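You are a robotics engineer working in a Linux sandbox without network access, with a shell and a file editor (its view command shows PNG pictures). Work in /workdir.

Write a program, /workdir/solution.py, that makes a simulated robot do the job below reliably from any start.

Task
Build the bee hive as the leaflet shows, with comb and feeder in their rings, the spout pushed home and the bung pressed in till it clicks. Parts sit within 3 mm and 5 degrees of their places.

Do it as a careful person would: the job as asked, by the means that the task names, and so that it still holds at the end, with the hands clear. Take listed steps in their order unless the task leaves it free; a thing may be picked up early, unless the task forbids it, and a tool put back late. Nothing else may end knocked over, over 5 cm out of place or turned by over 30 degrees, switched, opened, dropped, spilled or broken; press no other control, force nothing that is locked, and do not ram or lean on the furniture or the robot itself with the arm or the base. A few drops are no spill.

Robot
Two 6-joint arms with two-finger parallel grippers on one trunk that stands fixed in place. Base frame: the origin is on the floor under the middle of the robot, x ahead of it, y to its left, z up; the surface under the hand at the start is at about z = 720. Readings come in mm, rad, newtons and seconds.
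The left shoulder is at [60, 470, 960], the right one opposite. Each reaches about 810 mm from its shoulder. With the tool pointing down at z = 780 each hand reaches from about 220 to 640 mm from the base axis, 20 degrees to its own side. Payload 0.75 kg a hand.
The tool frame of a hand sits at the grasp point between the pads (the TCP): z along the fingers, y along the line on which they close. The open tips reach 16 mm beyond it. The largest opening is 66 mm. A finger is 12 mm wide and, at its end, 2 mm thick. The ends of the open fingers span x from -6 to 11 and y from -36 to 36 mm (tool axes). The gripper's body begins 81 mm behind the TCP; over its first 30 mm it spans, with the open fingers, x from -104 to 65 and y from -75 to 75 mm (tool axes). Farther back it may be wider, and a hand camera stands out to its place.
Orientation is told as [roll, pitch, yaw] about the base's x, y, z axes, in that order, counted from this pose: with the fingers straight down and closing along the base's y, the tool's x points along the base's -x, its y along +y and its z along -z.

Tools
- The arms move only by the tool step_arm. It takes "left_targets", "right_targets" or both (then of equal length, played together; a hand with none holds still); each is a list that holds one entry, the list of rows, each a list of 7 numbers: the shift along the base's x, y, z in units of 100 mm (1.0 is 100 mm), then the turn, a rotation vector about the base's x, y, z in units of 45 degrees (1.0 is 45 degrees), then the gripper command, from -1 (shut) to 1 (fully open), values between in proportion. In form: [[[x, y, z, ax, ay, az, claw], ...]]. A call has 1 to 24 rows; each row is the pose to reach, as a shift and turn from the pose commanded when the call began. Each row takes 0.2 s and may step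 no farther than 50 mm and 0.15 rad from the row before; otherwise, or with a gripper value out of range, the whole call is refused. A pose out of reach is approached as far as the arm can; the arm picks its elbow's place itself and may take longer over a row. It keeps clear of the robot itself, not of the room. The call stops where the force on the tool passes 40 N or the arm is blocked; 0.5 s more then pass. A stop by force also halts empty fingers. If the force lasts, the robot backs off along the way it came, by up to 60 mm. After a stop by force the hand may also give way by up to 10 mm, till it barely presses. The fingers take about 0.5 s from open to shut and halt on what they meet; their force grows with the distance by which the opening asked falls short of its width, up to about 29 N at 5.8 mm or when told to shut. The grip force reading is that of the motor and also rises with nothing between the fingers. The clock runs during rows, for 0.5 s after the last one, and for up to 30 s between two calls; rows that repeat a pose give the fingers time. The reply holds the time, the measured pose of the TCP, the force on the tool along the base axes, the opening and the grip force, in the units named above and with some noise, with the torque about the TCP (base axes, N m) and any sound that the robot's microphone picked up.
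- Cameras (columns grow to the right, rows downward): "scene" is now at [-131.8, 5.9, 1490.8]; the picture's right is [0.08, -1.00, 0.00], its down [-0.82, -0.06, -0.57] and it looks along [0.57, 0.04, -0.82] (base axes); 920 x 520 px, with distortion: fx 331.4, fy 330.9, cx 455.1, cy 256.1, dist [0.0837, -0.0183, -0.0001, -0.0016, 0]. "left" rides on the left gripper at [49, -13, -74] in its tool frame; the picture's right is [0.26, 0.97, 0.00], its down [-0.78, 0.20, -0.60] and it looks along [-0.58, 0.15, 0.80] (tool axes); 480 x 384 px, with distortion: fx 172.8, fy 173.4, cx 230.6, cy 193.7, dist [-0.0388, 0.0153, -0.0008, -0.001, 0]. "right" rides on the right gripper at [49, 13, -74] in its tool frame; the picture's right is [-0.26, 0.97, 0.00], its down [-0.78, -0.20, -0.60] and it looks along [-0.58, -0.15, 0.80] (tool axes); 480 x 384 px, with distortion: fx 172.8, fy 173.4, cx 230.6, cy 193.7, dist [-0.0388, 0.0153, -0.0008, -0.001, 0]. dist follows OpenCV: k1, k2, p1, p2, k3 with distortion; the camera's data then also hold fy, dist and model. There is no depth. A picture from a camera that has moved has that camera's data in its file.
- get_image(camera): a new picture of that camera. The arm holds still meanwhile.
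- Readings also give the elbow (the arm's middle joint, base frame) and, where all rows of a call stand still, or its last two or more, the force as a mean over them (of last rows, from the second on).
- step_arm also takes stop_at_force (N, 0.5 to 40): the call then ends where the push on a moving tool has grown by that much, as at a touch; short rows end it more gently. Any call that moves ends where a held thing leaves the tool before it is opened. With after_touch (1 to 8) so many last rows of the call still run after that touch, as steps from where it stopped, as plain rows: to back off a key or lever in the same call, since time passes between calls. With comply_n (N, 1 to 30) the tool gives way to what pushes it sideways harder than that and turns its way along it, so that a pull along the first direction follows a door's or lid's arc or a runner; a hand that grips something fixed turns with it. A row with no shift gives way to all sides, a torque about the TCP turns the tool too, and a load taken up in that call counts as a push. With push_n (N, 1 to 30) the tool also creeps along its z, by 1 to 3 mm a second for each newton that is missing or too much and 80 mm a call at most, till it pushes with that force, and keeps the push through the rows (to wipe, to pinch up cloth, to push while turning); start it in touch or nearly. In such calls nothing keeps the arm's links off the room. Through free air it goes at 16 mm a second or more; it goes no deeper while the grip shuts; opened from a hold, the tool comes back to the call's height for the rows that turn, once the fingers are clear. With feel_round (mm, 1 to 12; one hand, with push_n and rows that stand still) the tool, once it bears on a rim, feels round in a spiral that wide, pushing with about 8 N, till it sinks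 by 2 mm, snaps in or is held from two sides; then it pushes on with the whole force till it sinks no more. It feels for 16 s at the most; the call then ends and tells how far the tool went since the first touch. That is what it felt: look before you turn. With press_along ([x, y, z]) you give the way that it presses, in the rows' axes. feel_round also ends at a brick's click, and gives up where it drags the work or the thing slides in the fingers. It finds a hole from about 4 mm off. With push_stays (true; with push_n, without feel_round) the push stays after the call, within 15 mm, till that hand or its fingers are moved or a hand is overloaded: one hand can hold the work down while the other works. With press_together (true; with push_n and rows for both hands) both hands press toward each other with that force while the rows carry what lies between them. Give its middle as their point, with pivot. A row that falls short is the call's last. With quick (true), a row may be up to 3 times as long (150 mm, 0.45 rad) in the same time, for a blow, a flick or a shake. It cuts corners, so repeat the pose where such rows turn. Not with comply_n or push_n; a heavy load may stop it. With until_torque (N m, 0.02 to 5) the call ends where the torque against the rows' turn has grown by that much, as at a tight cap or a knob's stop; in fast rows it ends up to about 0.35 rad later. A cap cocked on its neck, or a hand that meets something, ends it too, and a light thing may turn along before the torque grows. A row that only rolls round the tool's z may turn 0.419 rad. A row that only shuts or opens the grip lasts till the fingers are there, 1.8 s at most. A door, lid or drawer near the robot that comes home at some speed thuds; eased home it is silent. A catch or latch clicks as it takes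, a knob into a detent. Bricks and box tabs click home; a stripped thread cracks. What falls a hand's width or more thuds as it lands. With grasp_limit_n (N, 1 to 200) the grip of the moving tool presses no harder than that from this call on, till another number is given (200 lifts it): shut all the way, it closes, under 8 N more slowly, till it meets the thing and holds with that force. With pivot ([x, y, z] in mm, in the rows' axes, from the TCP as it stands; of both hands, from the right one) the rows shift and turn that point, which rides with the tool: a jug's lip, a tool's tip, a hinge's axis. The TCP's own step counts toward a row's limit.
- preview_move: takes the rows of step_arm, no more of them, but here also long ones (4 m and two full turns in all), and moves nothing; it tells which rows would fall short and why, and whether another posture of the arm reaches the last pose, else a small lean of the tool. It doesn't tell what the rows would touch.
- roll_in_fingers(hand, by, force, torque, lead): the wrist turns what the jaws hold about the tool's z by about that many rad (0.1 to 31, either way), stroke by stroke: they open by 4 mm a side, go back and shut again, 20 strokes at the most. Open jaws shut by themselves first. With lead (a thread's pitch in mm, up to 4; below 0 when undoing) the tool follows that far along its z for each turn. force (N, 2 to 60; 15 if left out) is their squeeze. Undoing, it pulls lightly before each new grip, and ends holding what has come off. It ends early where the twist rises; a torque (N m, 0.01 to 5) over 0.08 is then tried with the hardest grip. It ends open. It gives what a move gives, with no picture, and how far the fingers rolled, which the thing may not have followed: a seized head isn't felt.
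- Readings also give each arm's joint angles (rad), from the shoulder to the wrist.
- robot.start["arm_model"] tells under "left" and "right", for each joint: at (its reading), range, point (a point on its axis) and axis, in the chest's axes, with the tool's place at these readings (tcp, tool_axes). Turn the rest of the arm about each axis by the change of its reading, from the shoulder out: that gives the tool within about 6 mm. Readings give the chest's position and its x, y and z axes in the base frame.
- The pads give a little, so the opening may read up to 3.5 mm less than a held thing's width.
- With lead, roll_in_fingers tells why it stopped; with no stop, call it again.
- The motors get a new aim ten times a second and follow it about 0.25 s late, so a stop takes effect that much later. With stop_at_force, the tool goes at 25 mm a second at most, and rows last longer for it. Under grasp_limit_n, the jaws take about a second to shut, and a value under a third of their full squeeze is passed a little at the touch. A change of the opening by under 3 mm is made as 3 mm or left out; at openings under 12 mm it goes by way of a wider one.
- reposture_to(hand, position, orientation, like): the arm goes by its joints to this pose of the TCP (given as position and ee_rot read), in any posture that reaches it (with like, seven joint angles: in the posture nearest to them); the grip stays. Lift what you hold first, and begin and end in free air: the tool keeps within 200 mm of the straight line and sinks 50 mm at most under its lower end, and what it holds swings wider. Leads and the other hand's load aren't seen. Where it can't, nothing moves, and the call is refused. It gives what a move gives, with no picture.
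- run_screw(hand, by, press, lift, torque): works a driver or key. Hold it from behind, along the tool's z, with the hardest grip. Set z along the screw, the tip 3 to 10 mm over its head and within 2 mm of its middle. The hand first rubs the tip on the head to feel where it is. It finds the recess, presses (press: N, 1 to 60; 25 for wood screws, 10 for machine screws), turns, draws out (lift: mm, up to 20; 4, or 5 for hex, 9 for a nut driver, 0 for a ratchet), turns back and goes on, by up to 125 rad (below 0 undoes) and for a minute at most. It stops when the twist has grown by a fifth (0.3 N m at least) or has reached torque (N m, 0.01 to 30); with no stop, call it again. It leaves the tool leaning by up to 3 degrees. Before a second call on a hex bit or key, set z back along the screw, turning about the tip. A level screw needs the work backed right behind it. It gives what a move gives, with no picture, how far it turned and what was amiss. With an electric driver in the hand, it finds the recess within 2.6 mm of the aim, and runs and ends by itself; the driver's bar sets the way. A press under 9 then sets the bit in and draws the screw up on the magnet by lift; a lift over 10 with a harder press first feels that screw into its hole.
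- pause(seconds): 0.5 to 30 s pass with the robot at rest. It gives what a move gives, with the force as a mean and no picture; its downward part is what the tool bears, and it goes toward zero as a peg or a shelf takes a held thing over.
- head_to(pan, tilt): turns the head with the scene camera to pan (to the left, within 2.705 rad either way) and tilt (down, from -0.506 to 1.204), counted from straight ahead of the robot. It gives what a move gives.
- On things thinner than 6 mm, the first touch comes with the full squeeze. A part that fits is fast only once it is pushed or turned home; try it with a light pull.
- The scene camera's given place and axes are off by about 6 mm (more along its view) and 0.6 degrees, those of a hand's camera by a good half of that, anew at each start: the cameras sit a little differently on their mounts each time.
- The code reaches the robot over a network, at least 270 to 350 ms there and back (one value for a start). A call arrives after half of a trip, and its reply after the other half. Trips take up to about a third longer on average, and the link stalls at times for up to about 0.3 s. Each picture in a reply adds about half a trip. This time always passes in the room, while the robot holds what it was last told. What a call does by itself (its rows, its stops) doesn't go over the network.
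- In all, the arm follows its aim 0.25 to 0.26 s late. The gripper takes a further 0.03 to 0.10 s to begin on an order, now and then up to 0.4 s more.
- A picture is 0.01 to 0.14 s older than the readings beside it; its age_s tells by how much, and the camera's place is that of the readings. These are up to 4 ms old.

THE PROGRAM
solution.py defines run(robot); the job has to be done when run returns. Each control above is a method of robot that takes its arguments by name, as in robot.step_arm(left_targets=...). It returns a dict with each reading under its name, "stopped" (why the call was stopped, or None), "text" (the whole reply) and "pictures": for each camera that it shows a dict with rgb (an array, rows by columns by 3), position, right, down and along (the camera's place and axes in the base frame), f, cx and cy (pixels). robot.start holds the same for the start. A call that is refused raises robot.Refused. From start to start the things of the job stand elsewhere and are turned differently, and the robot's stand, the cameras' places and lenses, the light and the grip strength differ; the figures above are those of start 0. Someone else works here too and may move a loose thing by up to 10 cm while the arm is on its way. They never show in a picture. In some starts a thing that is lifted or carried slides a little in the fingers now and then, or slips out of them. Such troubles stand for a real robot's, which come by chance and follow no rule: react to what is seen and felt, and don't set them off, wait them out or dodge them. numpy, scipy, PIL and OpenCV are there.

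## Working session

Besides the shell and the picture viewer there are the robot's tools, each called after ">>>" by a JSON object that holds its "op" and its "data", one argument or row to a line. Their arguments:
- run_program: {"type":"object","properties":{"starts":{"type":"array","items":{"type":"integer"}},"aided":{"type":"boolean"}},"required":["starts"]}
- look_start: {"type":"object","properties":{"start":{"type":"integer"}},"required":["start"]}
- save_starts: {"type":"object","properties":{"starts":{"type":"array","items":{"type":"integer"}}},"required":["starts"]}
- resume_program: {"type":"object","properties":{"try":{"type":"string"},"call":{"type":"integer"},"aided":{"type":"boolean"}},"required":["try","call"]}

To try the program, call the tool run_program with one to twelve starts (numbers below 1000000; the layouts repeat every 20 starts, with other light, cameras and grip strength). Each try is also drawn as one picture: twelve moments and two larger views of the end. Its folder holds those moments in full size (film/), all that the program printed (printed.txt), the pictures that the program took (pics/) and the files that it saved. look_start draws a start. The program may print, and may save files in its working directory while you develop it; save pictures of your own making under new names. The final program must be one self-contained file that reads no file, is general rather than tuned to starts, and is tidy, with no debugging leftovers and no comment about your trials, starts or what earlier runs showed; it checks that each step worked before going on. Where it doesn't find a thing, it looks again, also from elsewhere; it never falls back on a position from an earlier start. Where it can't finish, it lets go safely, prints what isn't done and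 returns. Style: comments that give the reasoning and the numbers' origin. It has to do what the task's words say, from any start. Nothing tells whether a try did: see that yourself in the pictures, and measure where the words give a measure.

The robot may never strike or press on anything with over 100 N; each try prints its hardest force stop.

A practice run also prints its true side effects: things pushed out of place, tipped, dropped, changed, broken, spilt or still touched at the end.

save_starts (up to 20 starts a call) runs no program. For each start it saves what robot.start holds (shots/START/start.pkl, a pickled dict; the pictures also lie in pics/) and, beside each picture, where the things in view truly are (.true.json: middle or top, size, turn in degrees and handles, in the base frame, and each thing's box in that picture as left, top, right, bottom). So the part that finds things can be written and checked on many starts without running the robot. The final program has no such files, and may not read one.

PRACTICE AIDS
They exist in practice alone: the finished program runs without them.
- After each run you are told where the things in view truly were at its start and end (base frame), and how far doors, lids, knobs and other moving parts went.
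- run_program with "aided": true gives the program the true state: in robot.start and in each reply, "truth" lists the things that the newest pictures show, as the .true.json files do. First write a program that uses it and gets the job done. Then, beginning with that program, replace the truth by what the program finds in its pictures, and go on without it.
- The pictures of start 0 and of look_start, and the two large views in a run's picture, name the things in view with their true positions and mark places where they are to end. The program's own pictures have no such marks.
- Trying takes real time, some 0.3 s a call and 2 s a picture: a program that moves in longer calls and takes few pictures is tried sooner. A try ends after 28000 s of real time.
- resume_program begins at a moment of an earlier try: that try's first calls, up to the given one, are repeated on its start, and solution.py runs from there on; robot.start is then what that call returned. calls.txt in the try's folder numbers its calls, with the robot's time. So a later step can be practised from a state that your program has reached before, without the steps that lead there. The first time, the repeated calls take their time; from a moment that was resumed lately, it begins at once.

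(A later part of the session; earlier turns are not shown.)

```bash
cd /workdir; sed -n 420,800p src/g_job.py
```

```text
            self.find_hive(side)
        else:
            world.slip(name, 1)
            seen = self.spot(self.picture(side), name)
        T = world.pose(name) @ G
        if not seen or distance_apart(T, planned) > 25:
            raise Setback(f'the {name} is not where it was')
        self.slide(side, T @ shift(0, 0, -near))
        self.settle(side, T @ shift(0, 0, -near), world.pose(side)[:3, 3], (tolerance, tolerance, 2.5))
        return T

    def shut(self, side, name, width, force=200):
        self.source[name] = self.world.pose(name)
        self.handled.add(name)
        self.grip(side, 0, force)
        # The pads give by up to 3.5 mm. The wider parts taper, and the comb may be held by any disc.
        least, most = width - (3.5 if width < 30 else 5), 51 if name == 'comb' else width + 3
        if not least < self.world.opening[side] < most:
            self.mistrust(name)
            raise Setback(f'the fingers missed the {name}')

    def pick(self, name, plan):
        world, side, G = self.world, plan.side, plan.grasp
        T = self.reach(side, name, G, plan.opening)
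        self.slide(side, T, 8)
        self.settle(side, T, world.pose(side)[:3, 3], (1.2, 1.2, 1.5))
        self.shut(side, name, width_of(name, G))
        if abs(G[2, 1]) > 0.7:      # held end to end, a part that lay at a slant turns flat to the pads
            G = G @ PAD @ pose(aligning(Y, G[2, :3] * np.sign(G[2, 1]))) @ inv(PAD)
        world.pinch(name, side, G)
        self.lift(side, 25)
        self.check_hold(side, name)

    def check_hold(self, side, name):
        """Sees that a part has risen with the hand. Slid down the pads, it would hit what it is carried over."""
        world, picture = self.world, self.picture(side)
        T, held = world.pose(name), world.local[name]
        for depth in range(0, 40, 10):
            world.local[name] = inv(world.pose(side)) @ shift(0, 0, -depth) @ T
            if world.follow(picture, [name], name, (1, 4)):
                break
        else:
            world.local[name] = held
        if (T - world.pose(name))[2, 3] > 0.6 * ROOM:
            self.sink(side)
            self.let_go(side, name, None)
            raise Setback(f'the {name} has slid in the fingers')

    def let_go(self, side, name, parent, rise=35):
        self.unclasp(side)
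        self.world.attach(name, parent, spread(2, 2))
        self.lift(side, rise)

    def tool_for(self, name, goal):
        """The tool's pose that puts the held part at the goal."""
        T = self.world.pose(name)
        if T[:3, 0] @ goal[:3, 0] > 0.97:       # a round part needn't be turned the last bit
            goal = nearest(name, T, goal)
        return goal @ inv(self.world.local[name])

    def set_down(self, side, name, goal):
        world = self.world
        self.travel(side, inverse(side, shift(0, 0, 25) @ self.tool_for(name, goal)))
        world.follow(self.picture(side), [name], name, (2, 4, 8))
        T = self.tool_for(name, goal)
        self.slide(side, shift(0, 0, 8) @ T)
        self.slide(side, shift(0, 0, -1.5) @ T, 4, free=False)
        self.let_go(side, name, None)
        world.loosen(name, spread(2, 2))
        world.stand(name)
        self.inspected.discard(name)

    def free_places(self, name, keep_off=(), rest=None):
        """Places on level ground away from the other parts and these points.

        First come those near the site, with room round them and not by the table's
        edge. Each is a list of the poses in which the part can rest there.
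        """
        world, shape, site = self.world, SHAPES[name], self.site()[:3, 3]
        rest, groups = shape.rests[0] if rest is None else rest, world.groups((name, *BOARDS, *SIDES))
        keep_off = [*keep_off, *np.linspace(world.pose('floor')[:3, 3], site, 4)]
        groups += [(world.pose(board), SHAPES[board].solids[1:]) for board in BOARDS]
        groups += [(shift(*point), [post(0, 0, 115, 0, 40)]) for point in keep_off]
        groups.append((self.chocks, [post(0, 0, 35, 0, 110)]))      # room to grasp the spout from behind
        others, size = Solids(groups), norm(apply(rest, shape.skin)[:, :2]).max()
        low, high = world.area()
        spots = []
        for point in grid(*map(np.arange, low + (45 + size, 130), high - (110, 130), (15, 15)), [0]):
            room = others.distance(point[None] + (TABLE_Z + 24) * Z, 200)[0] - size
            heights = {world.ground(name, shift(*point + 12 * np.array([x, y, 0])) @ rest)
                       for x in (-1, 1) for y in (-1, 1) if room > 8}
            if len(heights) == 1 and None not in heights and not world.framed(point):
                point[2] = heights.pop()
                spots.append((norm(point - site) - 4 * (min(room, 55) + min(point[0] - low[0], 130)), shift(*point)))
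        chosen = []
        for _, F in sorted(spots, key=first):
            if len(chosen) < 14 and all(norm(F[:3, 3] - other[:3, 3]) > 60 for other in chosen):
                chosen.append(F)
                yield [F @ turn(Z, angle) @ rest for angle in (AROUND[::2] if lying(rest) or not shape.round else [0])]

    def relocate(self, name, places, suits=lambda T: True):
        """Moves a part to the handiest of the first few places in reach; tells whether there was one."""
        ways = grasps(name)
        places = ([goal for T in poses if suits(T) for goal in alike(name, T)] for poses in places)
        plans = filter(None, (self.plan(name, ways, goals, 25 * Z) for goals in places if goals))
        plan = self.plan(name, ways) and min(itertools.islice(plans, 5), key=first, default=None)
        if plan:
            self.pick(name, plan)
            self.set_down(plan.side, name, plan.goal)
            self.handled.remove(name)
        return bool(plan)

    def set_aside(self, name, keep_off):
        """Moves a part away from these points, upright or else as it rests; tells whether it did."""
        self.make_sure_of(name)
        return any(self.relocate(name, self.free_places(name, keep_off, rest))
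                   for rest in (SHAPES[name].rests[0], self.world.rest(name)))

    def make_room(self, name, ways, width=None):
        """Sets one or two neighbours of a part aside, if they leave no way to grasp it."""
        world, here = self.world, self.world.pose(name)[:3, 3]
        near = sorted(set(self.loose()) - {name, 'floor', 'spout'},
                      key=lambda other: norm(world.pose(other)[:3, 3] - here))
        for others in (near[:1], near[1:2], near[:2]):
            if self.plan(name, ways, width=width):
                return
            for other in others if self.plan(name, ways, ignore=others, width=width) else ():
                if not self.set_aside(other, [here]):
                    break

    def make_handy(self, name, goals, before):
        """Plans a part's way to one of the goals.

        While no grasp serves both ends, the part is turned where it stands, or set
        down where one does. Failing that it is laid where it can be stood up, or
        anyhow if it is upturned, or first brought out into the open as it is.
        """
        world, shape, ways = self.world, SHAPES[name], grasps(name)

        def handy(T):
            return self.plan(name, ways, goals, before, here=T)

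        def can_stand_up(T):
            return self.plan(name, ways, alike(name, T @ inv(shape.rests[1]) @ shape.rests[0]), 25 * Z, here=T)

        for _ in range(4):
            self.make_room(name, ways)
            plan = self.plan(name, ways, goals, before)
            if plan:
                return plan
            stopovers = [(self.free_places(name), handy)]
            if shape.round:
                stopovers.append((self.free_places(name, rest=shape.rests[1]), can_stand_up))
                rests = [shape.rests[1]] * bool(world.pose(name)[2, 2] < -0.7) + [world.rest(name)]
                stopovers += [(self.free_places(name, rest=rest),) for rest in rests]
            elif not world.aloft(name):
                stopovers.insert(0, ([[world.pose(name) @ turn(Z, angle) for angle in (90, 180, 270)]], handy))
            if not any(self.relocate(name, *stopover) for stopover in stopovers):
                break
            self.make_sure_of(name)
        raise Setback(f'no way to bring the {name} to its place')

    # -- the floor

    def site(self):
        """Where the floor is to lie: between the boards, near the table's front edge.

        There both arms reach the top of the hive. The entrance faces the left
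        shoulder, so that this arm pushes the spout straight away from itself.
        """
        centre = np.mean([self.world.pose(board)[:3, 3] for board in BOARDS], 0) - 80 * X
        return shift(*centre[:2], TABLE_Z) @ turn(Z, heading(SHOULDER['left'] - centre) + 90)

    def clear_site(self):
        """Sets the small parts aside that lie in the floor's way or next to the site."""
        site = self.site()
        way = np.linspace(apply(self.world.pose('floor'), SHAPES['floor'].centre), site[:3, 3], 8)
        keep_off = np.vstack([way, apply(site, -45 * Y)])
        for name in ('feeder', 'bung', 'comb'):
            if name in self.fallen:
                self.make_sure_of(name)
            if norm(keep_off - self.world.pose(name)[:3, 3]).min() < 112 + SHAPES[name].radius:
                self.make_room(name, grasps(name))
                if not self.set_aside(name, keep_off):
                    raise Setback(f'no better place for the {name}')

    def plan_drag(self, goal):
        """The hand, grasp and course that bring the floor nearest to the goal."""
        world, shape = self.world, SHAPES['floor']
        here, middle = world.pose('floor'), shift(*shape.centre)
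        A, B = here @ middle, goal @ middle
        way, angle = B[:3, 3] - A[:3, 3], wrap(heading(B[:3, 0]) - heading(A[:3, 0]))
        solids = Solids(world.groups(('floor', *SIDES)))
        skin = np.vstack([box_edges(solid, 12)[:, :3] for solid in shape.solids[-2:]])
        turns = [angle * share for share in (1, 0.75, 0.5, 0.3, 0.15, 0)]
        turns += [-np.sign(angle) * step for step in (90, 60, 30)] if abs(angle) > 120 else []
        courses = []
        for share, degrees in itertools.product((1, 0.5, 0), turns):
            left = (1 - share) * norm(way) + min(abs(wrap(angle - degrees)), 170) * 0.9
            course = [shift(*share * way * min(1, 1.5 * s)) @ A @ turn(Z, degrees * s) @ inv(middle)
                      for s in np.linspace(0, 1, 13)]
            rooms = [solids.distance(apply(T, skin)).min() for T in course]
            if (share or degrees) and min(rooms) > min(5, rooms[0] - 0.5):
                courses.append((left, course))
        starts = [(side, G) for side, G in itertools.product(SIDES, grasps('floor'))
                  if self.strain(side, [inverse(side, here @ G @ shift(0, 0, -55))]) < np.inf]
        for _, course in sorted(courses, key=first):
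            options = []
            for side, G in starts:
                path = [inverse(side, T @ G) for T in course[::2]]
                cost = self.strain(side, path)
                if cost < 2 and np.abs(np.diff(path, axis=0)).max() < 0.9:
                    options.append((cost + 4 * (1 + G[2, 2]), side, G, path))
            for _, side, G, path in sorted(options, key=first)[:40]:
                if self.clearance(side, path, self.obstacles(side, ['floor', *SIDES]), FULL_OPENING) > 10:
                    return side, G, course
        raise Setback('no way to move the floor')

    def lay_floor(self):
        """Drags the floor to the site by its ring, in as many grasps as the turn takes."""
        world, goal = self.world, self.site()
        for _ in range(6):
            self.make_sure_of('floor')
            offset, degrees = miss('floor', world.pose('floor'), goal)
            if norm(offset) < 15 and degrees < 8:
                return
            side, G, course = self.plan_drag(goal)
            # The ring is only 4 mm narrower than the open fingers, and 5 mm high.
            T = self.reach(side, 'floor', G, FULL_OPENING, near=10, tolerance=0.8)
            self.slide(side, shift(0, 0, -1.5) @ T, 4, free=False)
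            self.shut(side, 'floor', width_of('floor', G))
            world.attach('floor', side, spread(1, 1))
            poses = [T @ G for T in course]
            self.drive(side, [q for A, B in zip(poses, poses[1:]) for q in straight(side, A, B, 25)], False, 1)
            self.grip(side, FULL_OPENING)
            world.attach('floor', None, spread(3, (2, 2, 8)))
            world.stand('floor')
            self.inspected.discard('floor')
            self.lift(side, 40)
            self.inspect('floor', side)
        raise Setback('the floor does not get to its place')

    # -- building

    def watch(self, side, name, goal, tools):
        """Puts this hand's camera where it sees the part go in, clear of the other's poses."""
        world, worker = self.world, other_side(side)
        more = [group for T in tools for group in arm_solids(worker, inverse(worker, T), world.opening[worker] + CLEAR)]
        more += [(goal @ shift(0, 0, z), SHAPES[name].solids) for z in (0, 45)]
        screen = Solids(more[:3] + world.groups((name, *SIDES)))
        skin, mount = apply(goal @ shift(0, 0, 5), SHAPES[name].skin[::3]), world.local[f'{side} camera']

        def cost(q, _):
            return 6 * screen.hide(skin, (forward(side, q) @ mount)[:3, 3]).mean() ** 2

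        q = self.viewpoint(side, apply(goal, SHAPES[name].centre),
                           np.array([130, 160, 200, 240]) + SHAPES[name].radius, AROUND,
                           (50, 60, 40) if name == 'feeder' else (30, 40, 20), cost, more)
        if q is None:
            raise NoWay(f'no view of the place for the {name}')
        self.travel(side, q, FULL_OPENING)
        self.find_hive(side)

    def seat(self, name):
        """Where the part belongs, turned as near to how it is as serves equally well."""
        base, T = SEATS[name]
        return nearest(name, self.world.pose(name), self.world.pose(base) @ T)

    def to_go(self, name):
        return (inv(self.seat(name)) @ self.world.pose(name))[:3, 3]

    def sticks(self, name):
        """Whether a push fit is in its hole, so that a pull would take the hive along."""
        if name not in ('spout', 'bung') or SEATS[name][0] not in self.built:
            return False
        offset, degrees = miss(name, self.world.pose(name), self.seat(name))
        return -4 < offset[2] < {'spout': SPOUT_SHANK + 0.5, 'bung': BUNG_SHANK - 3}[name] \
            and norm(offset[:2]) < 6 and degrees < 15

    def seated(self, name):
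        """Whether the estimate has a part in its seat.

        Pegs and rings allow no in-between: a part that is down is in its place, and one
        that misses stands some 5 mm too high. So the limits across can be generous.
        """
        offset, degrees = miss(name, self.world.pose(name), self.seat(name))
        across, angle = (4.5, 7) if SHAPES[name].round else (7, 4.5)
        return abs(offset[2]) < 2.7 and norm(offset[:2]) < across and degrees < angle

    def tool_at(self, name, depth, rise=0):
        """The tool's pose that holds the part so far before its seat."""
        return shift(0, 0, rise) @ self.seat(name) @ shift(0, 0, depth) @ inv(self.world.local[name])

    def fetch(self, name):
        """Brings a part before its seat, with the other hand watching. Gives the carrying hand."""
        world, base, before = self.world, SEATS[name][0], BEFORE[name]
        goal = self.seat(name) @ shift(0, 0, 4 * (name == 'bung'))      # the fingers don't follow it home
        plan = self.make_handy(name, alike(name, goal), before * goal[:3, 2])
        side, G, goal = plan.side, plan.grasp, plan.goal
        seat, watcher = inv(world.pose(base)) @ goal, other_side(side)
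        self.pick(name, plan)
        tools = [goal @ shift(0, 0, z) @ G for z in (0, GUIDE[name], before)]

        def way(*ignore):
            return self.route(side, inverse(side, world.pose(base) @ seat @ shift(0, 0, before) @ G), ignore)

        try:    # the hive is best seen before the part hides it
            self.watch(watcher, name, goal, tools)
            if len(way()) > len(way(watcher)) + 2:
                raise NoWay(f'the {name} would have to go high over the other hand')
            self.drive(side, way(), hold=1)
        except NoWay:
            self.park(watcher)
            self.drive(side, way(), hold=1)
            self.watch(watcher, name, goal, tools)
        world.slip(name, 1.5)
        if not self.see(side, name) | self.see(watcher, name):
            raise Setback(f'the {name} is not to be seen in the hand')
        return side

    def touch(self, side, name, lead):
        """Lowers a part 4 mm into its guide. If it stands on top, that presses but lightly.

        Gives by how much it has landed aside. The arm errs alike each time, so
        the next try aims off by the lead.
        """
        self.slide(side, shift(*lead) @ self.tool_at(name, GUIDE[name] + 5), 4)
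        self.see(other_side(side), name)
        self.slide(side, shift(*lead) @ self.tool_at(name, GUIDE[name] - 4), 2, free=False)
        return (self.world.pose(name) - self.seat(name))[:3, 3] * (1, 1, 0)

    def rub(self, side, name, reach):
        """Strokes a part round its seat while the arm's spring bears on it, so that it drops in."""
        T, seat = self.world.pose(name), self.seat(name)
        middle = np.r_[(seat - T)[:2, 3], 50 * rotvec(seat[:3, :3] @ T[:3, :3].T)[2]]
        point = self.world.local[name][:3, 3]
        self.command(side, [stroked(side, self.aim[side], point, middle + stroke) for stroke in spiral(reach)])
        self.world.slip('floor', reach / 2)

    def look_again(self, side, name):
        """Measures a held part anew, as it may have slid; tells whether the watching hand saw it."""
        self.world.slip(name, 1.5)
        self.world.slip('floor', 1.5)
        return self.see(other_side(side), name)

    def draw_back(self, side, name):
        self.lift(side, GUIDE[name] + 15 - self.to_go(name)[2])
        self.see(side, name)
        self.see(other_side(side), name)

    def lower(self, side, name):
        """Puts a part that fits loosely into its ring or onto its pegs."""
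        on_top, lead = GUIDE[name] - 2.3, 0 * Z
        for _ in range(5):
            lead = lead - 0.7 * self.touch(side, name, lead)
            for reach in (3.5, 6):
                if self.to_go(name)[2] > on_top:
                    self.rub(side, name, reach)
            if self.to_go(name)[2] < on_top:
                self.slide(side, self.tool_at(name, -1.5), 3, free=False)
                if self.to_go(name)[2] > 1.5:
                    self.slide(side, self.tool_at(name, -3), free=False)
                    self.rub(side, name, 2.5)
            self.look_again(side, name)
            if self.seated(name):
                return
            self.draw_back(side, name)
        raise Setback(f'the {name} does not go into its place')

    def centre(self, side, name):
        """Holds a part just clear of the bottom, and shifts it in its ring to make up for the hive's lean.

        The pegs' play adds up to 2 mm at the top, half of which shows in the estimate.
        Each camera measures best across its view, so both look. Together they err by some 0.5 mm.
        The arm may overshoot by 2 or 3 mm, and the part then catch on the ring's rim.
        """
        world = self.world
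        self.see(side, name)
        aside = np.clip(0.5 * (world.pose('blue frame') - self.seat(name))[:3, 3], -0.7, 0.7) * (1, 1, 0)
        for _ in range(3):
            self.settle(side, shift(*aside) @ self.tool_at(name, 1), world.pose(name)[:3, 3], (0.35, 0.35, 1.2))
```

```bash
cd /workdir; sed -n 800,1120p src/g_job.py; cat dev/lib.py; cat dev/mk.py
```

```text
            self.settle(side, shift(*aside) @ self.tool_at(name, 1), world.pose(name)[:3, 3], (0.35, 0.35, 1.2))
            world.slip(name, 0.5)
            world.slip('floor', 0.5)
            for hand in SIDES:
                self.see(hand, name)
            if self.seated(name) and norm(((world.pose(name) - self.seat(name))[:3, 3] - aside)[:2]) < 0.6:
                break
        if not self.seated(name):
            self.lower(side, name)

    def push_backed(self, side):
        """Pushes the held spout on while the other hand's shut fingertips back the hive from behind."""
        world, helper = self.world, other_side(side)
        view, inward = world.joints(helper), -self.seat('spout')[:3, 2]
        # At the spout's height, or the frame would tip. The fingers taper, so they have to lean well back.
        choices = [grasp((0, HALF + 4, HOLE_Z), azimuth, lean) @ shift(0, 0, -8)
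                   for azimuth in range(0, 360, 15) for lean in LEANS if abs(lean) > 25]
        plan = self.plan('blue frame', choices, sides=[helper], width=0)
        if not plan:
            raise NoWay('no hand to back the hive with')
        T = world.pose('blue frame') @ plan.grasp
        self.travel(helper, inverse(helper, shift(*15 * inward) @ T @ shift(0, 0, -15)), 0)
        self.slide(helper, shift(*6 * inward) @ T, 8)
        self.slide(helper, T, 3, free=False)
        poses = {hand: world.pose(hand) for hand in SIDES}
        # By turns, so that the two pushes never differ by more than friction takes up.
        for hand, force in ((side, 5), (helper, 8), (side, 13), (side, 5), (helper, 0), (side, 0)):
            self.press(hand, poses[hand], force, inward if hand == side else -inward)
        self.slide(helper, shift(*20 * inward) @ world.pose(helper) @ shift(0, 0, -40))
        self.travel(helper, view, FULL_OPENING)

    def start_spout(self, side):
        """Sets the spout's nose into the entrance, where it sticks.

        It has to come within 0.7 mm, finer than the arm can aim. So it is drawn
        down the wall in a zigzag of 0.6 mm pitch, while the arm's spring bears on it.
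        The light hive gives way to a push, so a miss feels like a hit. But if the
        nose is in, the hive follows when the hand draws back.
        """
        world, watcher, heights = self.world, other_side(side), np.linspace(3.6, -1.8, 10).repeat(2)

        def move(way):
            self.slide(side, shift(*way * self.seat('spout')[:3, 2]) @ world.pose(side), 2, free=False)

        def measure():
            world.loosen('floor', spread((2, 6, 0), (0, 0, 2)))
            self.find_hive(watcher)

        for _ in range(5):
            self.slide(side, self.tool_at('spout', SPOUT_SHANK + 4, heights[0]), 4)
            self.see(side, 'spout')
            self.slide(side, self.tool_at('spout', SPOUT_SHANK - 4, heights[0]), 2, free=False)
            across = 2.5 * self.seat('spout')[:3, 1] * (1, 1, 0)
            self.wiggle(side, [self.tool_at('spout', SPOUT_SHANK - 6.5 + 0.7 * height, height) for height in heights],
                        world.pose('spout')[:3, 3], itertools.cycle([across, across, -across, -across]))
            measure()
            with contextlib.suppress(NoWay):
                self.push_backed(side)
            move(7)
            measure()
            if self.sticks('spout'):
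                move(-3)
                return measure()
        raise Setback('the spout does not find the entrance')

    def start_bung(self, side):
        """Sets the bung into its hole, with no more force than the pads are sure to pass on.

        Pressed or rubbed on the rim it would tip in the fingers, so a miss is lifted and aimed anew.
        """
        self.clicked, lead = False, 0 * Z
        for _ in range(8):
            aside = self.touch(side, 'bung', lead)
            T, lead = self.world.pose(side), lead - 0.7 * aside
            for force in (5, 11, 0) if norm(aside) < 2.2 else ():
                if force < 10 or self.to_go('bung')[2] < BUNG_SHANK - 3:
                    self.press(side, T, force)
            self.look_again(side, 'bung')
            if self.clicked or self.sticks('bung'):
                return
            self.draw_back(side, 'bung')
            if miss('bung', self.world.pose('bung'), self.seat('bung'))[1] > 15:
                break
        raise Setback('the bung does not find its hole')

    def push_bung(self):
        """Presses on the bung's head with the shut fingertips, ever harder till it clicks.

        A push fit takes up to 25 N, and the joints' friction some more.
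        """
        world = self.world
        top = SEATS['bung'][1][2, 3] + BUNG_H + max(self.to_go('bung')[2], 0)
        choices = [tiptoe((0, 0, top), azimuth, lean) for azimuth in AROUND for lean in LEANS[1:-1]]
        side, G = self.access('lid', choices, ignore=['bung'], width=0)
        T = self.reach(side, 'lid', G, 0, near=8)
        self.slide(side, shift(0, 0, -2) @ T, 4, free=False)
        for force in range(12, 34, 3):
            # The click comes 2 mm before the end. At a reading of 40 N the robot would stop.
            clicked = self.clicked
            self.press(side, T, force, reach=2.5 * (force > 12))
            if clicked or self.reply[f'{side}_wrist_force'][2] > 34:
                break
        self.press(side, T, 0)
        self.lift(side, 45)
        self.grip(side, FULL_OPENING)
        if not self.clicked:
            raise Setback('the bung has not clicked')
        world.put('bung', 'lid', SEATS['bung'][1], spread((0.5, 0.5, 1.5), 1))
        self.look_over('bung', [side])

    def look_over(self, name, sides):
        """Measures a part where it was let go. The first hand is right over it, and may shade it."""
        self.world.slip('floor', 1)
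        if not any([self.see(side, name) for side in sides]):
            self.park(sides[0])
            self.watch(other_side(sides[0]), name, self.seat(name), [])
            if not self.see(other_side(sides[0]), name):
                raise Setback(f'the {name} is not to be seen in its place')

    def release(self, side, name):
        self.let_go(side, name, SEATS[name][0], BEFORE[name] + 5)
        self.look_over(name, (side, other_side(side)))

    def draw_spout(self):
        """Slides the spout back, since the chocks beside it leave no room for a deep grasp."""
        world = self.world
        if norm((world.pose('spout') - self.chocks)[:3, 3]) > 10:
            return
        # The chocks reach up to its axis. The tips rest on them, and pinch lightly.
        ways = [inv(IN_CHOCKS) @ tiptoe((-8, 0, 12), azimuth, lean) for azimuth in (0, 180) for lean in LEANS]
        self.make_room('spout', ways, 10)
        side, G = self.access('spout', ways, width=10)
        T = self.reach(side, 'spout', G, 29, near=14, tolerance=0.9)
        self.slide(side, shift(0, 0, -2) @ T, 4, free=False)
        self.shut(side, 'spout', 22, force=10)
        world.attach('spout', side, spread(0.5, 1))
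        axis = world.pose('spout')[:3, 2]
        aim = goal = shift(*17 * axis) @ T
        for _ in range(3):      # the tips' friction on the chocks holds the hand back
            self.slide(side, aim, 4, free=False)
            short = (goal - world.pose(side))[:3, 3] @ axis
            if short < 2.5:
                break
            aim = shift(*short * axis) @ aim
        self.let_go(side, 'spout', None)
        world.loosen('spout', spread(3, 2))
        world.stand('spout')

    def push_spout(self):
        """Pushes the spout home with one finger while the other backs the wall from inside.

        So the light hive bears no net force and stays where it is.
        """
        world = self.world
        home = HALF - INNER + SPOUT_LENGTH - SPOUT_SHANK
        width = home + max(self.to_go('spout')[2], 0)
        choices = [grasp((0, 6 - INNER - FULL_OPENING / 2, HOLE_Z), azimuth, lean)
                   for azimuth in (0, 180) for lean in LEANS]
        side, G = self.access('blue frame', choices, ignore=['spout'], width=width)
        T = self.reach(side, 'blue frame', G, FULL_OPENING, near=28)
        # The inner finger goes down along the wall, for the outer one to clear the spout.
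        inward = world.pose('floor')[:3, 1]
        self.slide(side, shift(*-7 * inward) @ T @ shift(0, 0, -28), 3, free=False)
        self.slide(side, shift(*-7 * inward) @ T, 6, free=False)
        for span in (width, home):      # the hand keeps midway between the wall and the spout's end
            self.slide(side, shift(*((FULL_OPENING - span) / 2 - 6) * inward) @ T, 2, free=False)
            self.grip(side, 0)
        left = world.opening[side] - home
        if left < -5:
            raise Setback('the spout is not in the entrance')
        world.put('spout', 'blue frame', SEATS['spout'][1] @ shift(0, 0, max(left, 0)), spread((0.5, 0.5, 1.5), 1))
        self.grip(side, min(home + left + 12, FULL_OPENING))
        self.lift(side, 70)
        world.loosen('floor', spread((3, 3, 0), (0, 0, 2)))
        self.look_over('spout', [side])

    def confirm(self, name):
        """Takes in that a part sits in its seat, if what was seen allows it."""
        world, (base, seat) = self.world, SEATS[name]
        if not self.seated(name):
            raise Setback(f'the {name} is not seated')
        world.attach(name, base, spread(0, 0))
        seat = nearest(name, world.local[name], seat)

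        def measure():
            T, J = world.relative(base, name)
            return twist(inv(T) @ seat), J

        play = 1.2 if name in ('comb', 'feeder') else 0.5
        world.update(measure, spread((play, play, 0.2), (0.2, 0.2, 90 if SHAPES[name].round else 0.5)))
        self.built.append(name)

    def place(self, name):
        self.make_sure_of(name)
        if name == 'spout':
            if not self.sticks(name):
                self.draw_spout()
                side = self.fetch(name)
                self.start_spout(side)
                self.release(side, name)
            self.push_spout()
        elif name == 'bung':
            if not self.sticks(name):
                side = self.fetch(name)
                self.start_bung(side)
                self.release(side, name)
            self.push_bung()
        elif not self.seated(name):
            side = self.fetch(name)
            self.lower(side, name)
            if name == 'feeder':        # its ring's 1.5 mm of play would add to that of the pegs below
                self.centre(side, name)
            self.release(side, name)
            if name == 'blue frame':    # only its entrance tells whether it faces the right way
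                self.park(other_side(side))
                self.inspect(name, side)
        self.confirm(name)

    # -- the whole

    def drop(self, name):
        """Takes in that a part has left the fingers: it lies on the hive or on the table below."""
        world = self.world
        world.attach(name, None, spread(3, 3))
        self.mistrust(name)
        if SEATS[name][0] in ('floor', *self.built) and norm(self.to_go(name)[:2]) < 15:
            world.local[name] = self.seat(name) @ shift(0, 0, GUIDE[name] / 2)
        else:
            F = world.footprint(name)
            self.lay_out(name, shift(*F[:2, 3], TABLE_Z + BOARD_H / 2) @ turn(Z, heading(F[:3, 0])) @ world.rest(name))

    def put_back(self, side, name):
        """Sets a held part down where it came from, but rather on the table than on the hive.

        If no place is in reach, it is set on whatever lies below.
        """
        world, source = self.world, self.source[name]
        if 'frame' in name and 4 < world.opening[side] < 12:       # it hangs by a peg
            pad = apply(inv(world.local[name]), PAD[:3, 3])
            peg = np.sign(pad[0]) * PEG_X, 0, 2 * SHAPES[name].half[2] - PEG_H / 2
            world.put(name, side, world.local[name] @ shift(*pad - peg), spread(3, 8, shift(*peg)))
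        with contextlib.suppress(NoWay):
            self.lift(side, 40)
            self.park(other_side(side))
        goals = [goal for poses in self.free_places(name) for T in poses for goal in alike(name, T)]
        for goal in [source] + goals if source[2, 3] < TABLE_Z + FLOOR_H else goals + [source]:
            with contextlib.suppress(NoWay):
                return self.set_down(side, name, goal)
        self.sink(side)
        self.drop(name)
        self.unclasp(side)
        self.lift(side, 40)

    def free_hands(self):
        """After a setback: puts back what is still held, opens the fingers and draws off."""
        world = self.world
        for side in SIDES:
            name = self.held(side)
            if self.asked[side] > 0:
                continue
            self.take(self.robot.pause(seconds=0.5))
            if name in SEATS and world.opening[side] < 4:
                self.drop(name)
            elif name in SEATS and not self.sticks(name):
                self.put_back(side, name)
                continue
            elif name:
                world.attach(name, None, spread(4, 4))
            self.unclasp(side)
            self.lift(side, 40)
        for name in set(world.parts()) - {*self.built, *BOARDS}:
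            if world.parent[name]:
                world.attach(name, None, spread(4, 4))

    def steps(self):
        """The steps in their order, each with what it is to bring about."""
        return [('finding the parts', self.survey), ('making room', self.clear_site),
                ('the floor', self.lay_floor)] + [
            (f'the {name}', functools.partial(self.place, name)) for name in SEATS]

    def begin(self):
        self.take(self.robot.head_to(pan=0.0, tilt=0.8))
        for side in SIDES:
            self.world.track(self.picture(side), side)

    def attempt(self, step):
        """Does a step, after a setback from a fresh look; tells whether it got done."""
        self.shunned, self.barred = [], []
        for _ in range(ATTEMPTS):
            try:
                self.free_hands()
                self.overview()
                step()
                return True
            except Exception as setback:    # whatever it was, the hands have to be freed
                print(f'Setback: {setback}')
                self.inspected.clear()
                self.shunned.append({side: self.world.joints(side) for side in SIDES})
                for side in SIDES:      # a false fit may have misled the estimate
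                    self.world.loosen(f'{side} offset', np.diag(0.1 * OFFSET) ** 2)
        return False

    def withdraw(self):
        """Leaves with empty hands, as far as the way is clear."""
        for action in [self.free_hands] * 2 + [functools.partial(self.park, side) for side in SIDES]:
            try:
                action()
            except Exception as setback:
                print(f'Setback: {setback}')


def run(robot):
    job = Job(robot)
    job.begin()
    steps = job.steps()
    while steps and job.attempt(steps[0][1]):
        steps.pop(0)
    job.withdraw()
    print('Not done: ' + ', '.join(map(first, steps)) if steps else 'The hive is built.')
import glob,pickle,json,os,sys,time
src=''.join(open(f).read() for f in sorted(glob.glob('/workdir/src/[a-z]_*.py')))
open('/workdir/dev/built.py','w').write(src)
from built import *
from show import grid as montage
np.set_printoptions(precision=2,suppress=True,linewidth=170)
NAMES={'hive lid':'lid','blue brood frame':'blue frame','green riser frame':'green frame','yellow honey frame':'first yellow frame','hive floor':'floor','brood board':'first board','honey board':'second board','wax comb':'comb','orange feeder':'feeder','entrance spout':'spout','cork bung':'bung'}
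def true_poses(things):
    out={}
    for t in things:
        n=NAMES.get(t['name'])
        if n is None: continue
        if n in out: n='second yellow frame'
        T=pose(p=t['centre'])@turn(Z,t['yaw'])
        if n=='spout': T=T@turn(X,90)@turn(Z,90)@shift(0,0,-22)
        else: T=T@shift(0,15 if n=='floor' else 0,-t['size'][2]/2)
        out[n]=T
    return out
def shot(s):
    st=pickle.load(open(f'/workdir/shots/{s}/start.pkl','rb'))
    return st,true_poses(json.load(open(f'/workdir/shots/{s}/pics/000_scene.true.json'))['things'])
def overlay(pic,items,s=2,im=None):
    im=cv2.resize(pic.rgb[:,:,::-1].astype(np.uint8),None,fx=s,fy=s,interpolation=cv2.INTER_CUBIC) if im is None else im
    for sight,T in items:
        for u in pic.pixels(apply(T,sight.edges(T)[0][:,:3])): cv2.circle(im,tuple(int(round(a*8)) for a in (u+.5)*s-.5),6,(0,255,0),-1,cv2.LINE_AA,3)
    return im
def read_pose(rep,side):
    r,p,y=rep[side+'_ee_rot']; return pose(rot(Z*y)@rot(Y*p)@rot(X*r),rep[side+'_position'])@DOWN
def world_of(st):
    w=World()
    for side in SIDES:
        T=read_pose(st,side); w.read(side,inverse(side,T)); w.opening[side]=st[side+'_opening']
        w.put(side+' camera',side,inv(T)@Picture(side,st['pictures'][side]).told,spread(3,.35))
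    return w
class Run:
    def __init__(s,run):
        s.dir=sorted(glob.glob(f'/workdir/runs/{run}*'))[0]; s.log=pickle.load(open(s.dir+'/log.pkl','rb'))
        calls=[e for e in s.log if e['kind']=='call' and 'pic' in e]
        files=[f for f in sorted(glob.glob(s.dir+'/pics/*.png'),key=lambda f:int(os.path.basename(f).split('_')[0])) if not os.path.basename(f).startswith('000_')]
        files=files[len(files)-len(calls):]
        s.pics={e['n']:(e,f) for e,f in zip(calls,files)}
        s.tracks=[e for e in s.log if e['kind']=='track']
    def pic(s,n):
        e,f=s.pics[n]; p=Picture(e['kw']['camera'],dict(e['pic'],rgb=cv2.imread(f)[:,:,::-1])); n0=min(k for k,(e2,_) in s.pics.items() if e2['kw']['camera']==p.camera); p.prepare(None if n==n0 else s.pic(n0).cast); return p
    def world(s,e):
        w=World(); w.__dict__=pickle.loads(e['world']); return w
def crop(im,uv,s,size=400):
    c=(uv.min(0)+uv.max(0))/2*s; h=max((uv.max(0)-uv.min(0)).max()*s*.6,70)
    M=np.array([[size/2/h,0,size/2-c[0]*size/2/h],[0,size/2/h,size/2-c[1]*size/2/h]])
    return cv2.warpAffine(im,M,(size,size),flags=cv2.INTER_AREA)
def job_at(run,step,k=0):
    R=Run(run); e=[e for e in R.log if e['kind']=='state' and e['step']==step][k]
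    d=pickle.loads(e['state']); j=Job.__new__(Job); w=World(); w.__dict__=d.pop('world'); j.__dict__.update(d); j.world=w; j.shunned=[]; j.barred=[]; j.__dict__.setdefault('casts',{}); j.__dict__.setdefault('handled',set(j.source)); return j
"""mk.py [last step] [run first-step] [exp.py]: builds solution.py with the dev wrapper"""
import sys,glob,pickle,base64,zlib
src=''.join(open(f).read() for f in sorted(glob.glob('/workdir/src/[a-z]_*.py')))
exp=open('/workdir/dev/'+sys.argv.pop()).read() if sys.argv[-1].endswith('.py') and len(sys.argv)>1 else ''
last=int(sys.argv[1]) if len(sys.argv)>1 else 99; first=0; state=''; call=0
if len(sys.argv)>2:
    first=int(sys.argv[3]); d=glob.glob(f'/workdir/runs/{sys.argv[2]}*')[0]
    e=[e for e in pickle.load(open(d+'/log.pkl','rb')) if e['kind']=='state' and e['step']==first][int(__import__('os').environ.get('K',0))]
    state=base64.b64encode(zlib.compress(e['state'])).decode(); call=e['n']; print('resume',d.split('/')[-1],'call',call)
open('/workdir/solution.py','w').write(src+exp+f'\nLAST={last}; FIRST={first}; CALL0={call}; STATE={state!r}\n'+open('/workdir/dev/wrap.py').read())
```

```bash
cd /workdir/dev; cat n.sh; cat wrap.py; ./n.sh 059_start436 325 360 all | cut -c1-260
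```

```text
#!/bin/bash
# n.sh RUN [a b] [all]: notes without the successful tracks
f=$(ls -d /workdir/runs/$1*)/notes.txt
if [ "$4" = all ]; then grep -v " scene " $f; else grep -v "track scene" $f | grep -v "track.* ok " | grep -v "settle.*True" | grep -v "FAIL met 0.00"; fi | awk -F'[][]' -v a=${2:-0} -v b=${3:-9999} '$2>=a && $2<=b' | sed 's/ r \[0. 0. 0.\] \[0. 0. 0.\]//' | cut -c1-150


# ======== development wrapper
import sys, pickle, time, traceback, base64, zlib
np.set_printoptions(precision=2, suppress=True, linewidth=200)
LOG = []; NOTE = []; CALLS = [CALL0]
def note(*a):
    NOTE.append('[%d] ' % CALLS[0] + ' '.join(('%.2f' % x) if isinstance(x, float) else str(x) for x in a))
class Tap:
    def __init__(s, r): s.r = r; s.start = r.start; s.Refused = r.Refused
    def __getattr__(s, k):
        f = getattr(s.r, k)
        def g(**kw):
            rep = f(**kw); CALLS[0] += 1
            LOG.append(dict(kind='call', n=CALLS[0], f=k, kw=kw, rep={a: b for a, b in rep.items() if a != 'pictures'}))
            if k == 'get_image': LOG[-1]['pic'] = {a: b for a, b in rep['pictures'][kw['camera']].items() if a != 'rgb'}
            for l in rep['text'].split('\n'):
                if any(w in l.lower() for w in ('sound', 'click', 'thud', 'heard', 'microph')): note('SOUND', l[:200])
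            if rep.get('stopped'): note('STOPPED', rep['stopped'])
            return rep
        return g
def _spy(cls, name, after):
    f = getattr(cls, name)
    def g(self, *a, **k):
        r = f(self, *a, **k); after(self, r, *a, **k); return r
    setattr(cls, name, g)
_last = {}
_spy(Sight, 'fit', lambda s, r, *a: r[3] >= _last.get('met', 0) and _last.update(met=r[3], T=r[0], share=s.edges(r[0])[1], score=s.match(r[0], 0)[0]))
_upd = World.update
def upd(self, measure, R, gate=np.inf):
    r, H = measure(); _last['chi'] = float(r @ np.linalg.solve(H @ self.P @ H.T + R, r)); _last['r'] = r
    return _upd(self, measure, R, gate)
World.update = upd
_trk = World.track
def trk(self, pic, name, *a):
    _last.clear(); LOG.append(dict(kind='track', n=CALLS[0], name=name, cam=pic.camera, world=pickle.dumps(self.__dict__)))
    ok = _trk(self, pic, name, *a); r = _last.get('r', np.zeros(6)); LOG[-1].update(ok=ok, T=_last.get('T'))
    note('  track', pic.camera, name, 'ok' if ok else 'FAIL', 'met %.2f sc %.2f sh %.2f chi %.0f' % (_last['met'], _last['score'], _last['share'], _last.get('chi', -1)), 'r', np.round(r[:3], 1), np.round(r[3:] / DEG, 1))
    return ok
World.track = trk
_spy(World, 'search', lambda s, r, pic, name, *a, **k: note('  search', pic.camera, name, [(round(float(x), 2), F[:3, 3].round().tolist(), round(F[2, 2])) for x, F in r[:2]]))
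_spy(Rig, 'settle', lambda s, r, side, T, *a, **k: note('  settle', side, r, (s.world.pose(side)[:3, 3] - T[:3, 3]).round(1)))
_spy(Rig, 'grip', lambda s, r, side, *a, **k: note('grip', side, a, s.world.opening[side], s.reply[side + '_gripper_force']))
_spy(Rig, 'press', lambda s, r, side, T, f, *a, **k: note('  press', side, f, (s.world.pose(side) - T)[:3, 3].round(1), s.reply.get(side + '_mean force')))
_spy(Job, 'plan', lambda s, r, name, *a, **k: r and 'here' not in k and note('plan', name, r.side, float(r.cost), 'G', r.grasp[:3, 3].round(), 'z', r.grasp[:3, 2], 'goal', r.goal[:3, 3].round()))
_spy(Job, 'plan_drag', lambda s, r, *a: note('drag', r[0], 'z', r[1][:3, 2], 'to', r[2][-1][:3, 3].round(), heading(r[2][0][:3, 0]), heading(r[2][-1][:3, 0])))
_spy(Job, 'to_go', lambda s, r, name: (NOTE[-1].endswith(str(r.round(1))) or note('  to_go', name, r.round(1))))
_miss = miss
def miss(name, T, goal):
    r = _miss(name, T, goal); note('  miss', name, r[0].round(1), float(r[1])); return r
_drv = Rig.drive
def drv(self, side, path, *a, **k):
    e = dict(kind='drive', n=CALLS[0], side=side, q0=self.world.q[side].copy(), aim0=self.aim[side].copy(), trim=self.trim[side].copy(), path=path - self.world.error(side), held=self.held(side), free=(a[0] if a else k.get('free', True)))
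    try: return _drv(self, side, path, *a, **k)
    finally: e.update(q1=self.world.q[side].copy(), aim1=self.aim[side].copy()); LOG.append(e)
Rig.drive = drv
_cmd = Rig.command
def cmd(self, side, commands, *a, **k):
    e = dict(kind='cmd', n=CALLS[0], side=side, q0=self.world.q[side].copy(), aim=self.aim[side].copy(), trim=self.trim[side].copy(), commands=np.array(commands), held=self.held(side))
    try: return _cmd(self, side, commands, *a, **k)
    finally: e['q1'] = self.world.q[side].copy(); LOG.append(e)
Rig.command = cmd
_sb = Setback.__init__
def sb(self, *a): note('SETBACK', *a); Exception.__init__(self, *a)
Setback.__init__ = sb
def _guard(f):
    def g(*a, **k):
        try: return f(*a, **k)
        except Setback: raise
        except Exception: note('CRASH', traceback.format_exc()[-1200:]); raise
    return g
for _n in ('free_hands', 'overview', 'survey', 'clear_site', 'lay_floor', 'place'): setattr(Job, _n, functools.wraps(getattr(Job, _n))(_guard(getattr(Job, _n))))
_steps = Job.steps
def steps(self):
    out = []
    for i, (nm, f) in enumerate(_steps(self)):
        def g(f=f, i=i):
            if i > LAST: raise KeyboardInterrupt
            LOG.append(dict(kind='state', n=CALLS[0], step=i, state=pickle.dumps({k: (v.__dict__ if k == 'world' else v) for k, v in self.__dict__.items() if k not in ('robot', 'reply')})))
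            note('=== step', i, getattr(f, '__name__', None) or f.args, 't=%.0f cpu=%.0f' % (self.reply['t'], time.process_time())); return f()
        if i >= FIRST: out.append((nm, g))
    return out
Job.steps = steps
if STATE:
    def init(self, robot):
        d = pickle.loads(zlib.decompress(base64.b64decode(STATE))); w = World(); w.__dict__ = d.pop('world'); self.__dict__.update(d); self.world = w; self.robot = robot; self.reply = robot.start; self.__dict__.setdefault('handled', set(self.source) & set(self.fallen))
    Job.__init__ = init; Job.begin = lambda s: None
    _ov = Job.overview
    Job.overview = lambda s: _ov(s) if CALLS[0] > CALL0 else None
_run = run
def run(robot):
    t0 = time.time()
    try: _run(Tap(robot))
    except KeyboardInterrupt: pass
    except Exception: note(traceback.format_exc()[-1500:] if not isinstance(sys.exc_info()[1], Setback) else 'END ' + str(sys.exc_info()[1]))
    open('notes.txt', 'w').write('\n'.join(NOTE) + '\n'); pickle.dump(LOG, open('log.pkl', 'wb'))
    print('real %.0f s, cpu %.0f s, calls %d' % (time.time() - t0, time.process_time(), CALLS[0]), '|', NOTE[-1][-300:])
[326]   track right lid ok met 0.58 sc 0.70 sh 0.93 chi 1 r [0.5 0.  0.4] [ 0.3 -0.2 -0.1]
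[326]   miss lid [-189.5 -419.8 -206.2] 36.63
[326] plan lid right 0.26 G [ 3. 49. 34.] z [ 0.  0. -1.] goal [ 590. -347.  726.]
[326] plan lid right 3.68 G [-8. 49. 29.] z [ 0.77 -0.   -0.64] goal [407.  76. 932.]
[328]   track right lid ok met 0.51 sc 0.75 sh 0.73 chi 1 r [-0.   0.4  0.7] [-0.1 -0.1 -0.1]
[330]   settle right True [ 0.7  0.  -0.6]
[334]   settle right False [ 1.9 -0.5 -0.1]
[335] grip right (0, 200) 17.40 32.60
[337]   track right lid ok met 0.46 sc 0.67 sh 0.61 chi 3 r [-2.1  0.4 -0.5] [ 0.2 -0.4 -0.2]
[339]   track left second yellow frame ok met 0.54 sc 0.35 sh 0.88 chi 2 r [-0.5 -0.  -0.7] [ 0.   0.5 -0.2]
[339]   track left first yellow frame ok met 0.43 sc 0.11 sh 0.30 chi 8 r [-1.2  0.4 -3.2] [-0.4  0.9 -0.3]
[339]   track left green frame ok met 0.54 sc 0.05 sh 0.38 chi 7 r [-0.2 -0.9  1.1] [-0.7  1.2  0.4]
[339] SETBACK no clear way for the right arm
[340] SETBACK no clear way for the right arm
[344]   track right lid ok met 0.46 sc 0.70 sh 0.61 chi 0 r [ 0.2  0.  -0.2] [-0.2  0.1 -0. ]
[347] grip right (30.9,) 30.10 0.00
[348] SETBACK no clear way for the right arm
[349] SETBACK no clear way for the right arm
[349] SETBACK no clear way for the right arm
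[350] SETBACK no clear way for the right arm
[350] SETBACK no clear way for the right arm
[351] SETBACK no clear way for the right arm
[351] SETBACK no clear way for the right arm
[352] SETBACK no clear way for the right arm
[352] SETBACK no clear way for the right arm
[353] SETBACK no clear way for the right arm
[353] SETBACK no clear way for the right arm
[354] SETBACK no clear way for the right arm
```

```bash
cd /workdir; cat src/d_arm.py; sed -n 1,140p src/e_world.py
```

```text
# ---------------------------------------------------------------- the arms
# Link lengths and joint ranges are those of robot.start['arm_model'].

SHOULDER = {'left': np.array([60.0, 470, 960]), 'right': np.array([60.0, -470, 960])}
MIRROR = {'left': -1, 'right': 1}       # the left arm counts joints 1, 4 and 6 the other way
UPPER_ARM, FOREARM, WRIST_TO_TCP = np.array([60.0, 0, 300]), 300.0, 199.8
JOINT_RANGE = np.array([[-3.05, -1.81, 0.03, -3.05, -1.83, -3.05],
                        [3.05, 1.22, 3.10, 3.05, 2.19, 3.05]])
DOWN = turn(Y, 180)                     # the tool's pose at roll = pitch = yaw = 0
# A finger's half width and thickness along the tool's z; its middle is at x = 3.
# These and the gripper's boxes are from the robot's data and the hands' own pictures.
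FINGER = np.array([[-75, 23, 26], [-45, 30, 26], [-20, 17, 19], [0, 10, 8.5], [16, 5.2, 2]])
FULL_OPENING = 66.0
PAD = shift(3, 0, 8)                    # midway between the spots with which the fingers hold
GRIPPER = [box(-22, 26, -75, 75, -103, -72),        # the fingers' rail
           box(26, 60, -36, 36, -100, -73),         # the camera
           box(-104, -22, -40, 40, -150, -100),     # the housing
           box(-40, 45, -45, 45, -200, -100)]       # motor and wrist


def links(side, q):
    """Points on the six joints' axes, these axes, and the tool's pose."""
    sign = MIRROR[side]
    A = rot(Z * sign * q[0])
    B = A @ rot(Y * q[1])
    C = B @ rot(Y * q[2])
    D = C @ rot(Z * sign * q[3])
    R = D @ rot(Y * q[4]) @ rot(Z * sign * q[5])
    shoulder = SHOULDER[side]
    elbow = shoulder + B @ UPPER_ARM
    wrist = elbow + C[:, 2] * FOREARM
    return (np.array([shoulder, shoulder, elbow, wrist, wrist, wrist]),
            np.array([sign * Z, A[:, 1], A[:, 1], sign * C[:, 2], D[:, 1], sign * R[:, 2]]),
            pose(R, wrist + R[:, 2] * WRIST_TO_TCP))


def forward(side, q):
    return links(side, q)[2]


def jacobian(side, q, point=0 * Z):
    """The twist about a point, in base axes, that each joint gives the tool."""
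    points, axes, _ = links(side, q)
    return np.c_[np.cross(axes, point - points), axes].T


def inverse(side, T):
    """Joint angles with the elbow up and the wrist bent forward, or None."""
    wrist = T[:3, 3] - T[:3, 2] * WRIST_TO_TCP - SHOULDER[side]
    a, b, c = norm(UPPER_ARM), FOREARM, norm(wrist)
    if not 50 < c < a + b:
        return None
    azimuth = np.arctan2(wrist[1], wrist[0])
    zenith = np.arccos(wrist[2] / c)
    upper = zenith - np.arccos((a * a + c * c - b * b) / (2 * a * c))
    upper -= np.arctan2(UPPER_ARM[0], UPPER_ARM[2])
    fore = zenith + np.arccos((b * b + c * c - a * a) / (2 * b * c))
    M = (rot(Z * azimuth) @ rot(Y * fore)).T @ T[:3, :3]
    sign = MIRROR[side]
    return np.array([sign * azimuth, upper, fore - upper, sign * np.arctan2(M[1, 2], M[0, 2]),
                     np.arccos(np.clip(M[2, 2], -1, 1)), sign * np.arctan2(M[2, 1], -M[2, 0])])


def finger_size(z):
    return np.interp(z, FINGER[:, 0], FINGER[:, 1]), np.interp(z, FINGER[:, 0], FINGER[:, 2])


def arm_solids(side, q, opening):
    """The arm as groups for Solids; the links are cylinders of 45 mm radius."""
    points, _, tool = links(side, q)
    hand = list(GRIPPER)
    cuts = (16, 10, 4, -2, -8, -14, -22, -32, -45, -75)
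    for z1, z0 in zip(cuts, cuts[1:]):
        width, thickness = finger_size((z0 + z1) / 2)
        recess = 8 * (z1 < -20)     # the fingers' roots leave the camera's view free
        hand += [box(PAD[0, 3] - width, PAD[0, 3] + width,
                     s * (opening / 2 + recess), s * (opening / 2 + thickness), z0 - 1, z1) for s in (-1, 1)]
    return [(tool, hand)] + [(pose(aligning(Z, b - a), a), [post(0, 0, 45, -30, norm(b - a) + 30)])
                             for a, b in (points[1:3], points[2:4])]


def hand_points(opening):
    """Points on the hand's skin in the tool's frame, and the extra room each needs."""
    fingers = []
    for z in (16, 10, 3, -5, -14, -24, -34, -45, -58, -70):
        width, thickness = finger_size(z)
        fingers += [(PAD[0, 3] + x * width, s * (opening / 2 + y * thickness), z) for s in (-1, 1)
                    for x, y in ((-1, 0), (0, 0), (1, 0), (-0.6, 1), (0.6, 1))]
    body = np.vstack([box_edges(solid, 16)[:, :3] for solid in GRIPPER])
    return np.vstack([fingers, body]), np.r_[np.zeros(len(fingers)), np.full(len(body), 5.0)]


# ---------------------------------------------------------------- the estimate

# The joints read wrong by an offset that stays, chiefly in the wrist (the 2 to 6
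# degrees of the robot's data), and by a wobble that changes with posture and load.
OFFSET = np.array([1.2, 0.5, 0.5, 3.0, 2.5, 3.0]) * DEG
WOBBLE = np.array([0.03, 0.04, 0.04, 0.07, 0.07, 0.07]) * DEG
FOUND = 0.2         # the least search score that is worth a closer look
GOOD_FIT = 0.38     # share of edges met plus a quarter of the score; wood grain stays below it


class World:
    """A Kalman filter over a tree of frames: tools, cameras and parts.

    Each frame but the tools has a parent (None is the base), a pose in it, and
    six states for a twist of that pose. A held part hangs on its tool, a built
    one on the floor, so a picture of any of them tells about all that it rides on.
    """

    def __init__(self):
        blocks = [f'{side} {kind}' for side in SIDES for kind in ('offset', 'wobble', 'camera')]
        blocks += ['scene camera', *SHAPES]
        self.slot = {name: slice(6 * i, 6 * i + 6) for i, name in enumerate(blocks)}
        self.P = np.zeros((6 * len(blocks),) * 2)
        self.parent, self.local, self.errors = {}, {}, {}
        self.q, self.opening = {}, {}
        for side in SIDES:
            for kind, sigma in (('offset', OFFSET), ('wobble', WOBBLE)):
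                self.errors[f'{side} {kind}'] = np.zeros(6)
                self.loosen(f'{side} {kind}', np.diag(sigma ** 2))

    def parts(self):
        return [name for name in SHAPES if name in self.local]

    def error(self, side):
        return self.errors[f'{side} offset'] + self.errors[f'{side} wobble']

    def joints(self, side):
        return self.q[side] + self.error(side)

    def read(self, side, q):
        """Takes new joint readings. The wobble is renewed over some 0.3 rad of travel."""
        keep = np.exp(-np.abs(q - self.q.get(side, q)).max() / 0.3)
        self.q[side], name = q, f'{side} wobble'
        self.errors[name] *= keep
        self.P[self.slot[name]] *= keep
        self.P[:, self.slot[name]] *= keep
        self.loosen(name, (1 - keep ** 2) * np.diag(WOBBLE ** 2))

    def locate(self, name):
        """A frame's pose, and its twist about the base's origin by each state."""
        if name is None or name in SIDES:
            T, J = np.eye(4), np.zeros((6, len(self.P)))
            if name:
                T = forward(name, self.joints(name))
                for kind in ('offset', 'wobble'):
                    J[:, self.slot[f'{name} {kind}']] = jacobian(name, self.joints(name))
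            return T, J
        T, J = self.locate(self.parent[name])
        T = T @ self.local[name]
        J[:, self.slot[name]] += adjoint(T)
        return T, J

    def pose(self, name):
        return self.locate(name)[0]

    def relative(self, a, b):
        """The pose of b in a, and the twist of b in its own frame by each state."""
        (A, JA), (B, JB) = self.locate(a), self.locate(b)
        return inv(A) @ B, adjoint(inv(B)) @ (JB - JA)

    def doubt(self, a, b):
        J = self.relative(a, b)[1]
        return J @ self.P @ J.T

    def loosen(self, name, covariance):
        self.P[self.slot[name], self.slot[name]] += covariance

    def put(self, name, parent, T, covariance):
        """Forgets what was known of a frame and starts it anew."""
        self.parent[name], self.local[name] = parent, T
        self.P[self.slot[name]] = self.P[:, self.slot[name]] = 0
        self.loosen(name, covariance)

    def forget(self, name):
        self.local.pop(name, None)
        self.parent.pop(name, None)

    def attach(self, name, parent, covariance):
        """Hangs a part on another frame, where it is now."""
        A = np.eye(len(self.P))
        self.local[name], A[self.slot[name]] = self.relative(parent, name)
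        self.parent[name], self.P = parent, A @ self.P @ A.T
        self.loosen(name, covariance)

    def reframe(self, name, T):
        """Moves a part's frame by T within the part, which looks the same that way."""
        A = np.eye(len(self.P))
        A[self.slot[name], self.slot[name]] = adjoint(inv(T))
        self.local[name], self.P = self.local[name] @ T, A @ self.P @ A.T

    def pinch(self, name, side, G):
        """Hangs a part on a hand that has shut on it, aiming at the grasp G.

        The flat pads centre the part and square it up. How it lies in their plane stays open.
        """
        self.attach(name, side, spread((0.5, 3, 0.5), (3, 1, 3), G @ PAD))
        fixed = [1, 3, 5]

        def measure():
            T, J = self.relative(name, side)
            return twist(inv(T) @ G)[fixed], J[fixed]

        self.update(measure, spread(0.5, (1.2, 0, 0.7))[fixed][:, fixed])

    def slip(self, name, amount):
        """Allows that a part has slid by so many mm: between the pads, or on what it lies on."""
        if self.parent[name] in SIDES:
            slide = spread((1, 0.15, 1), (0.5, 1.2, 0.2), inv(self.local[name]) @ PAD)
        else:
            slide = spread((1, 1, 0), (0, 0, 0.5), inv(self.rest(name)))
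        self.loosen(name, amount ** 2 * slide)

    def update(self, measure, R, gate=np.inf):
        """Takes in measure() = (residual, its Jacobian), unless it is too unlikely."""
        total = np.zeros(len(self.P))
        for _ in range(3):
            residual, H = measure()
            innovation = residual + H @ total
            weight = np.linalg.inv(H @ self.P @ H.T + R)
            if not total.any() and innovation @ weight @ innovation > gate:
                return False
            K = self.P @ H.T @ weight
            step = K @ innovation - total
            total += step
            for name in self.errors:
                self.errors[name] += step[self.slot[name]]
            for name in self.local:
                self.local[name] = self.local[name] @ nudge(step[self.slot[name]])
        A = np.eye(len(self.P)) - K @ H
        self.P = A @ self.P @ A.T + K @ R @ K.T
```

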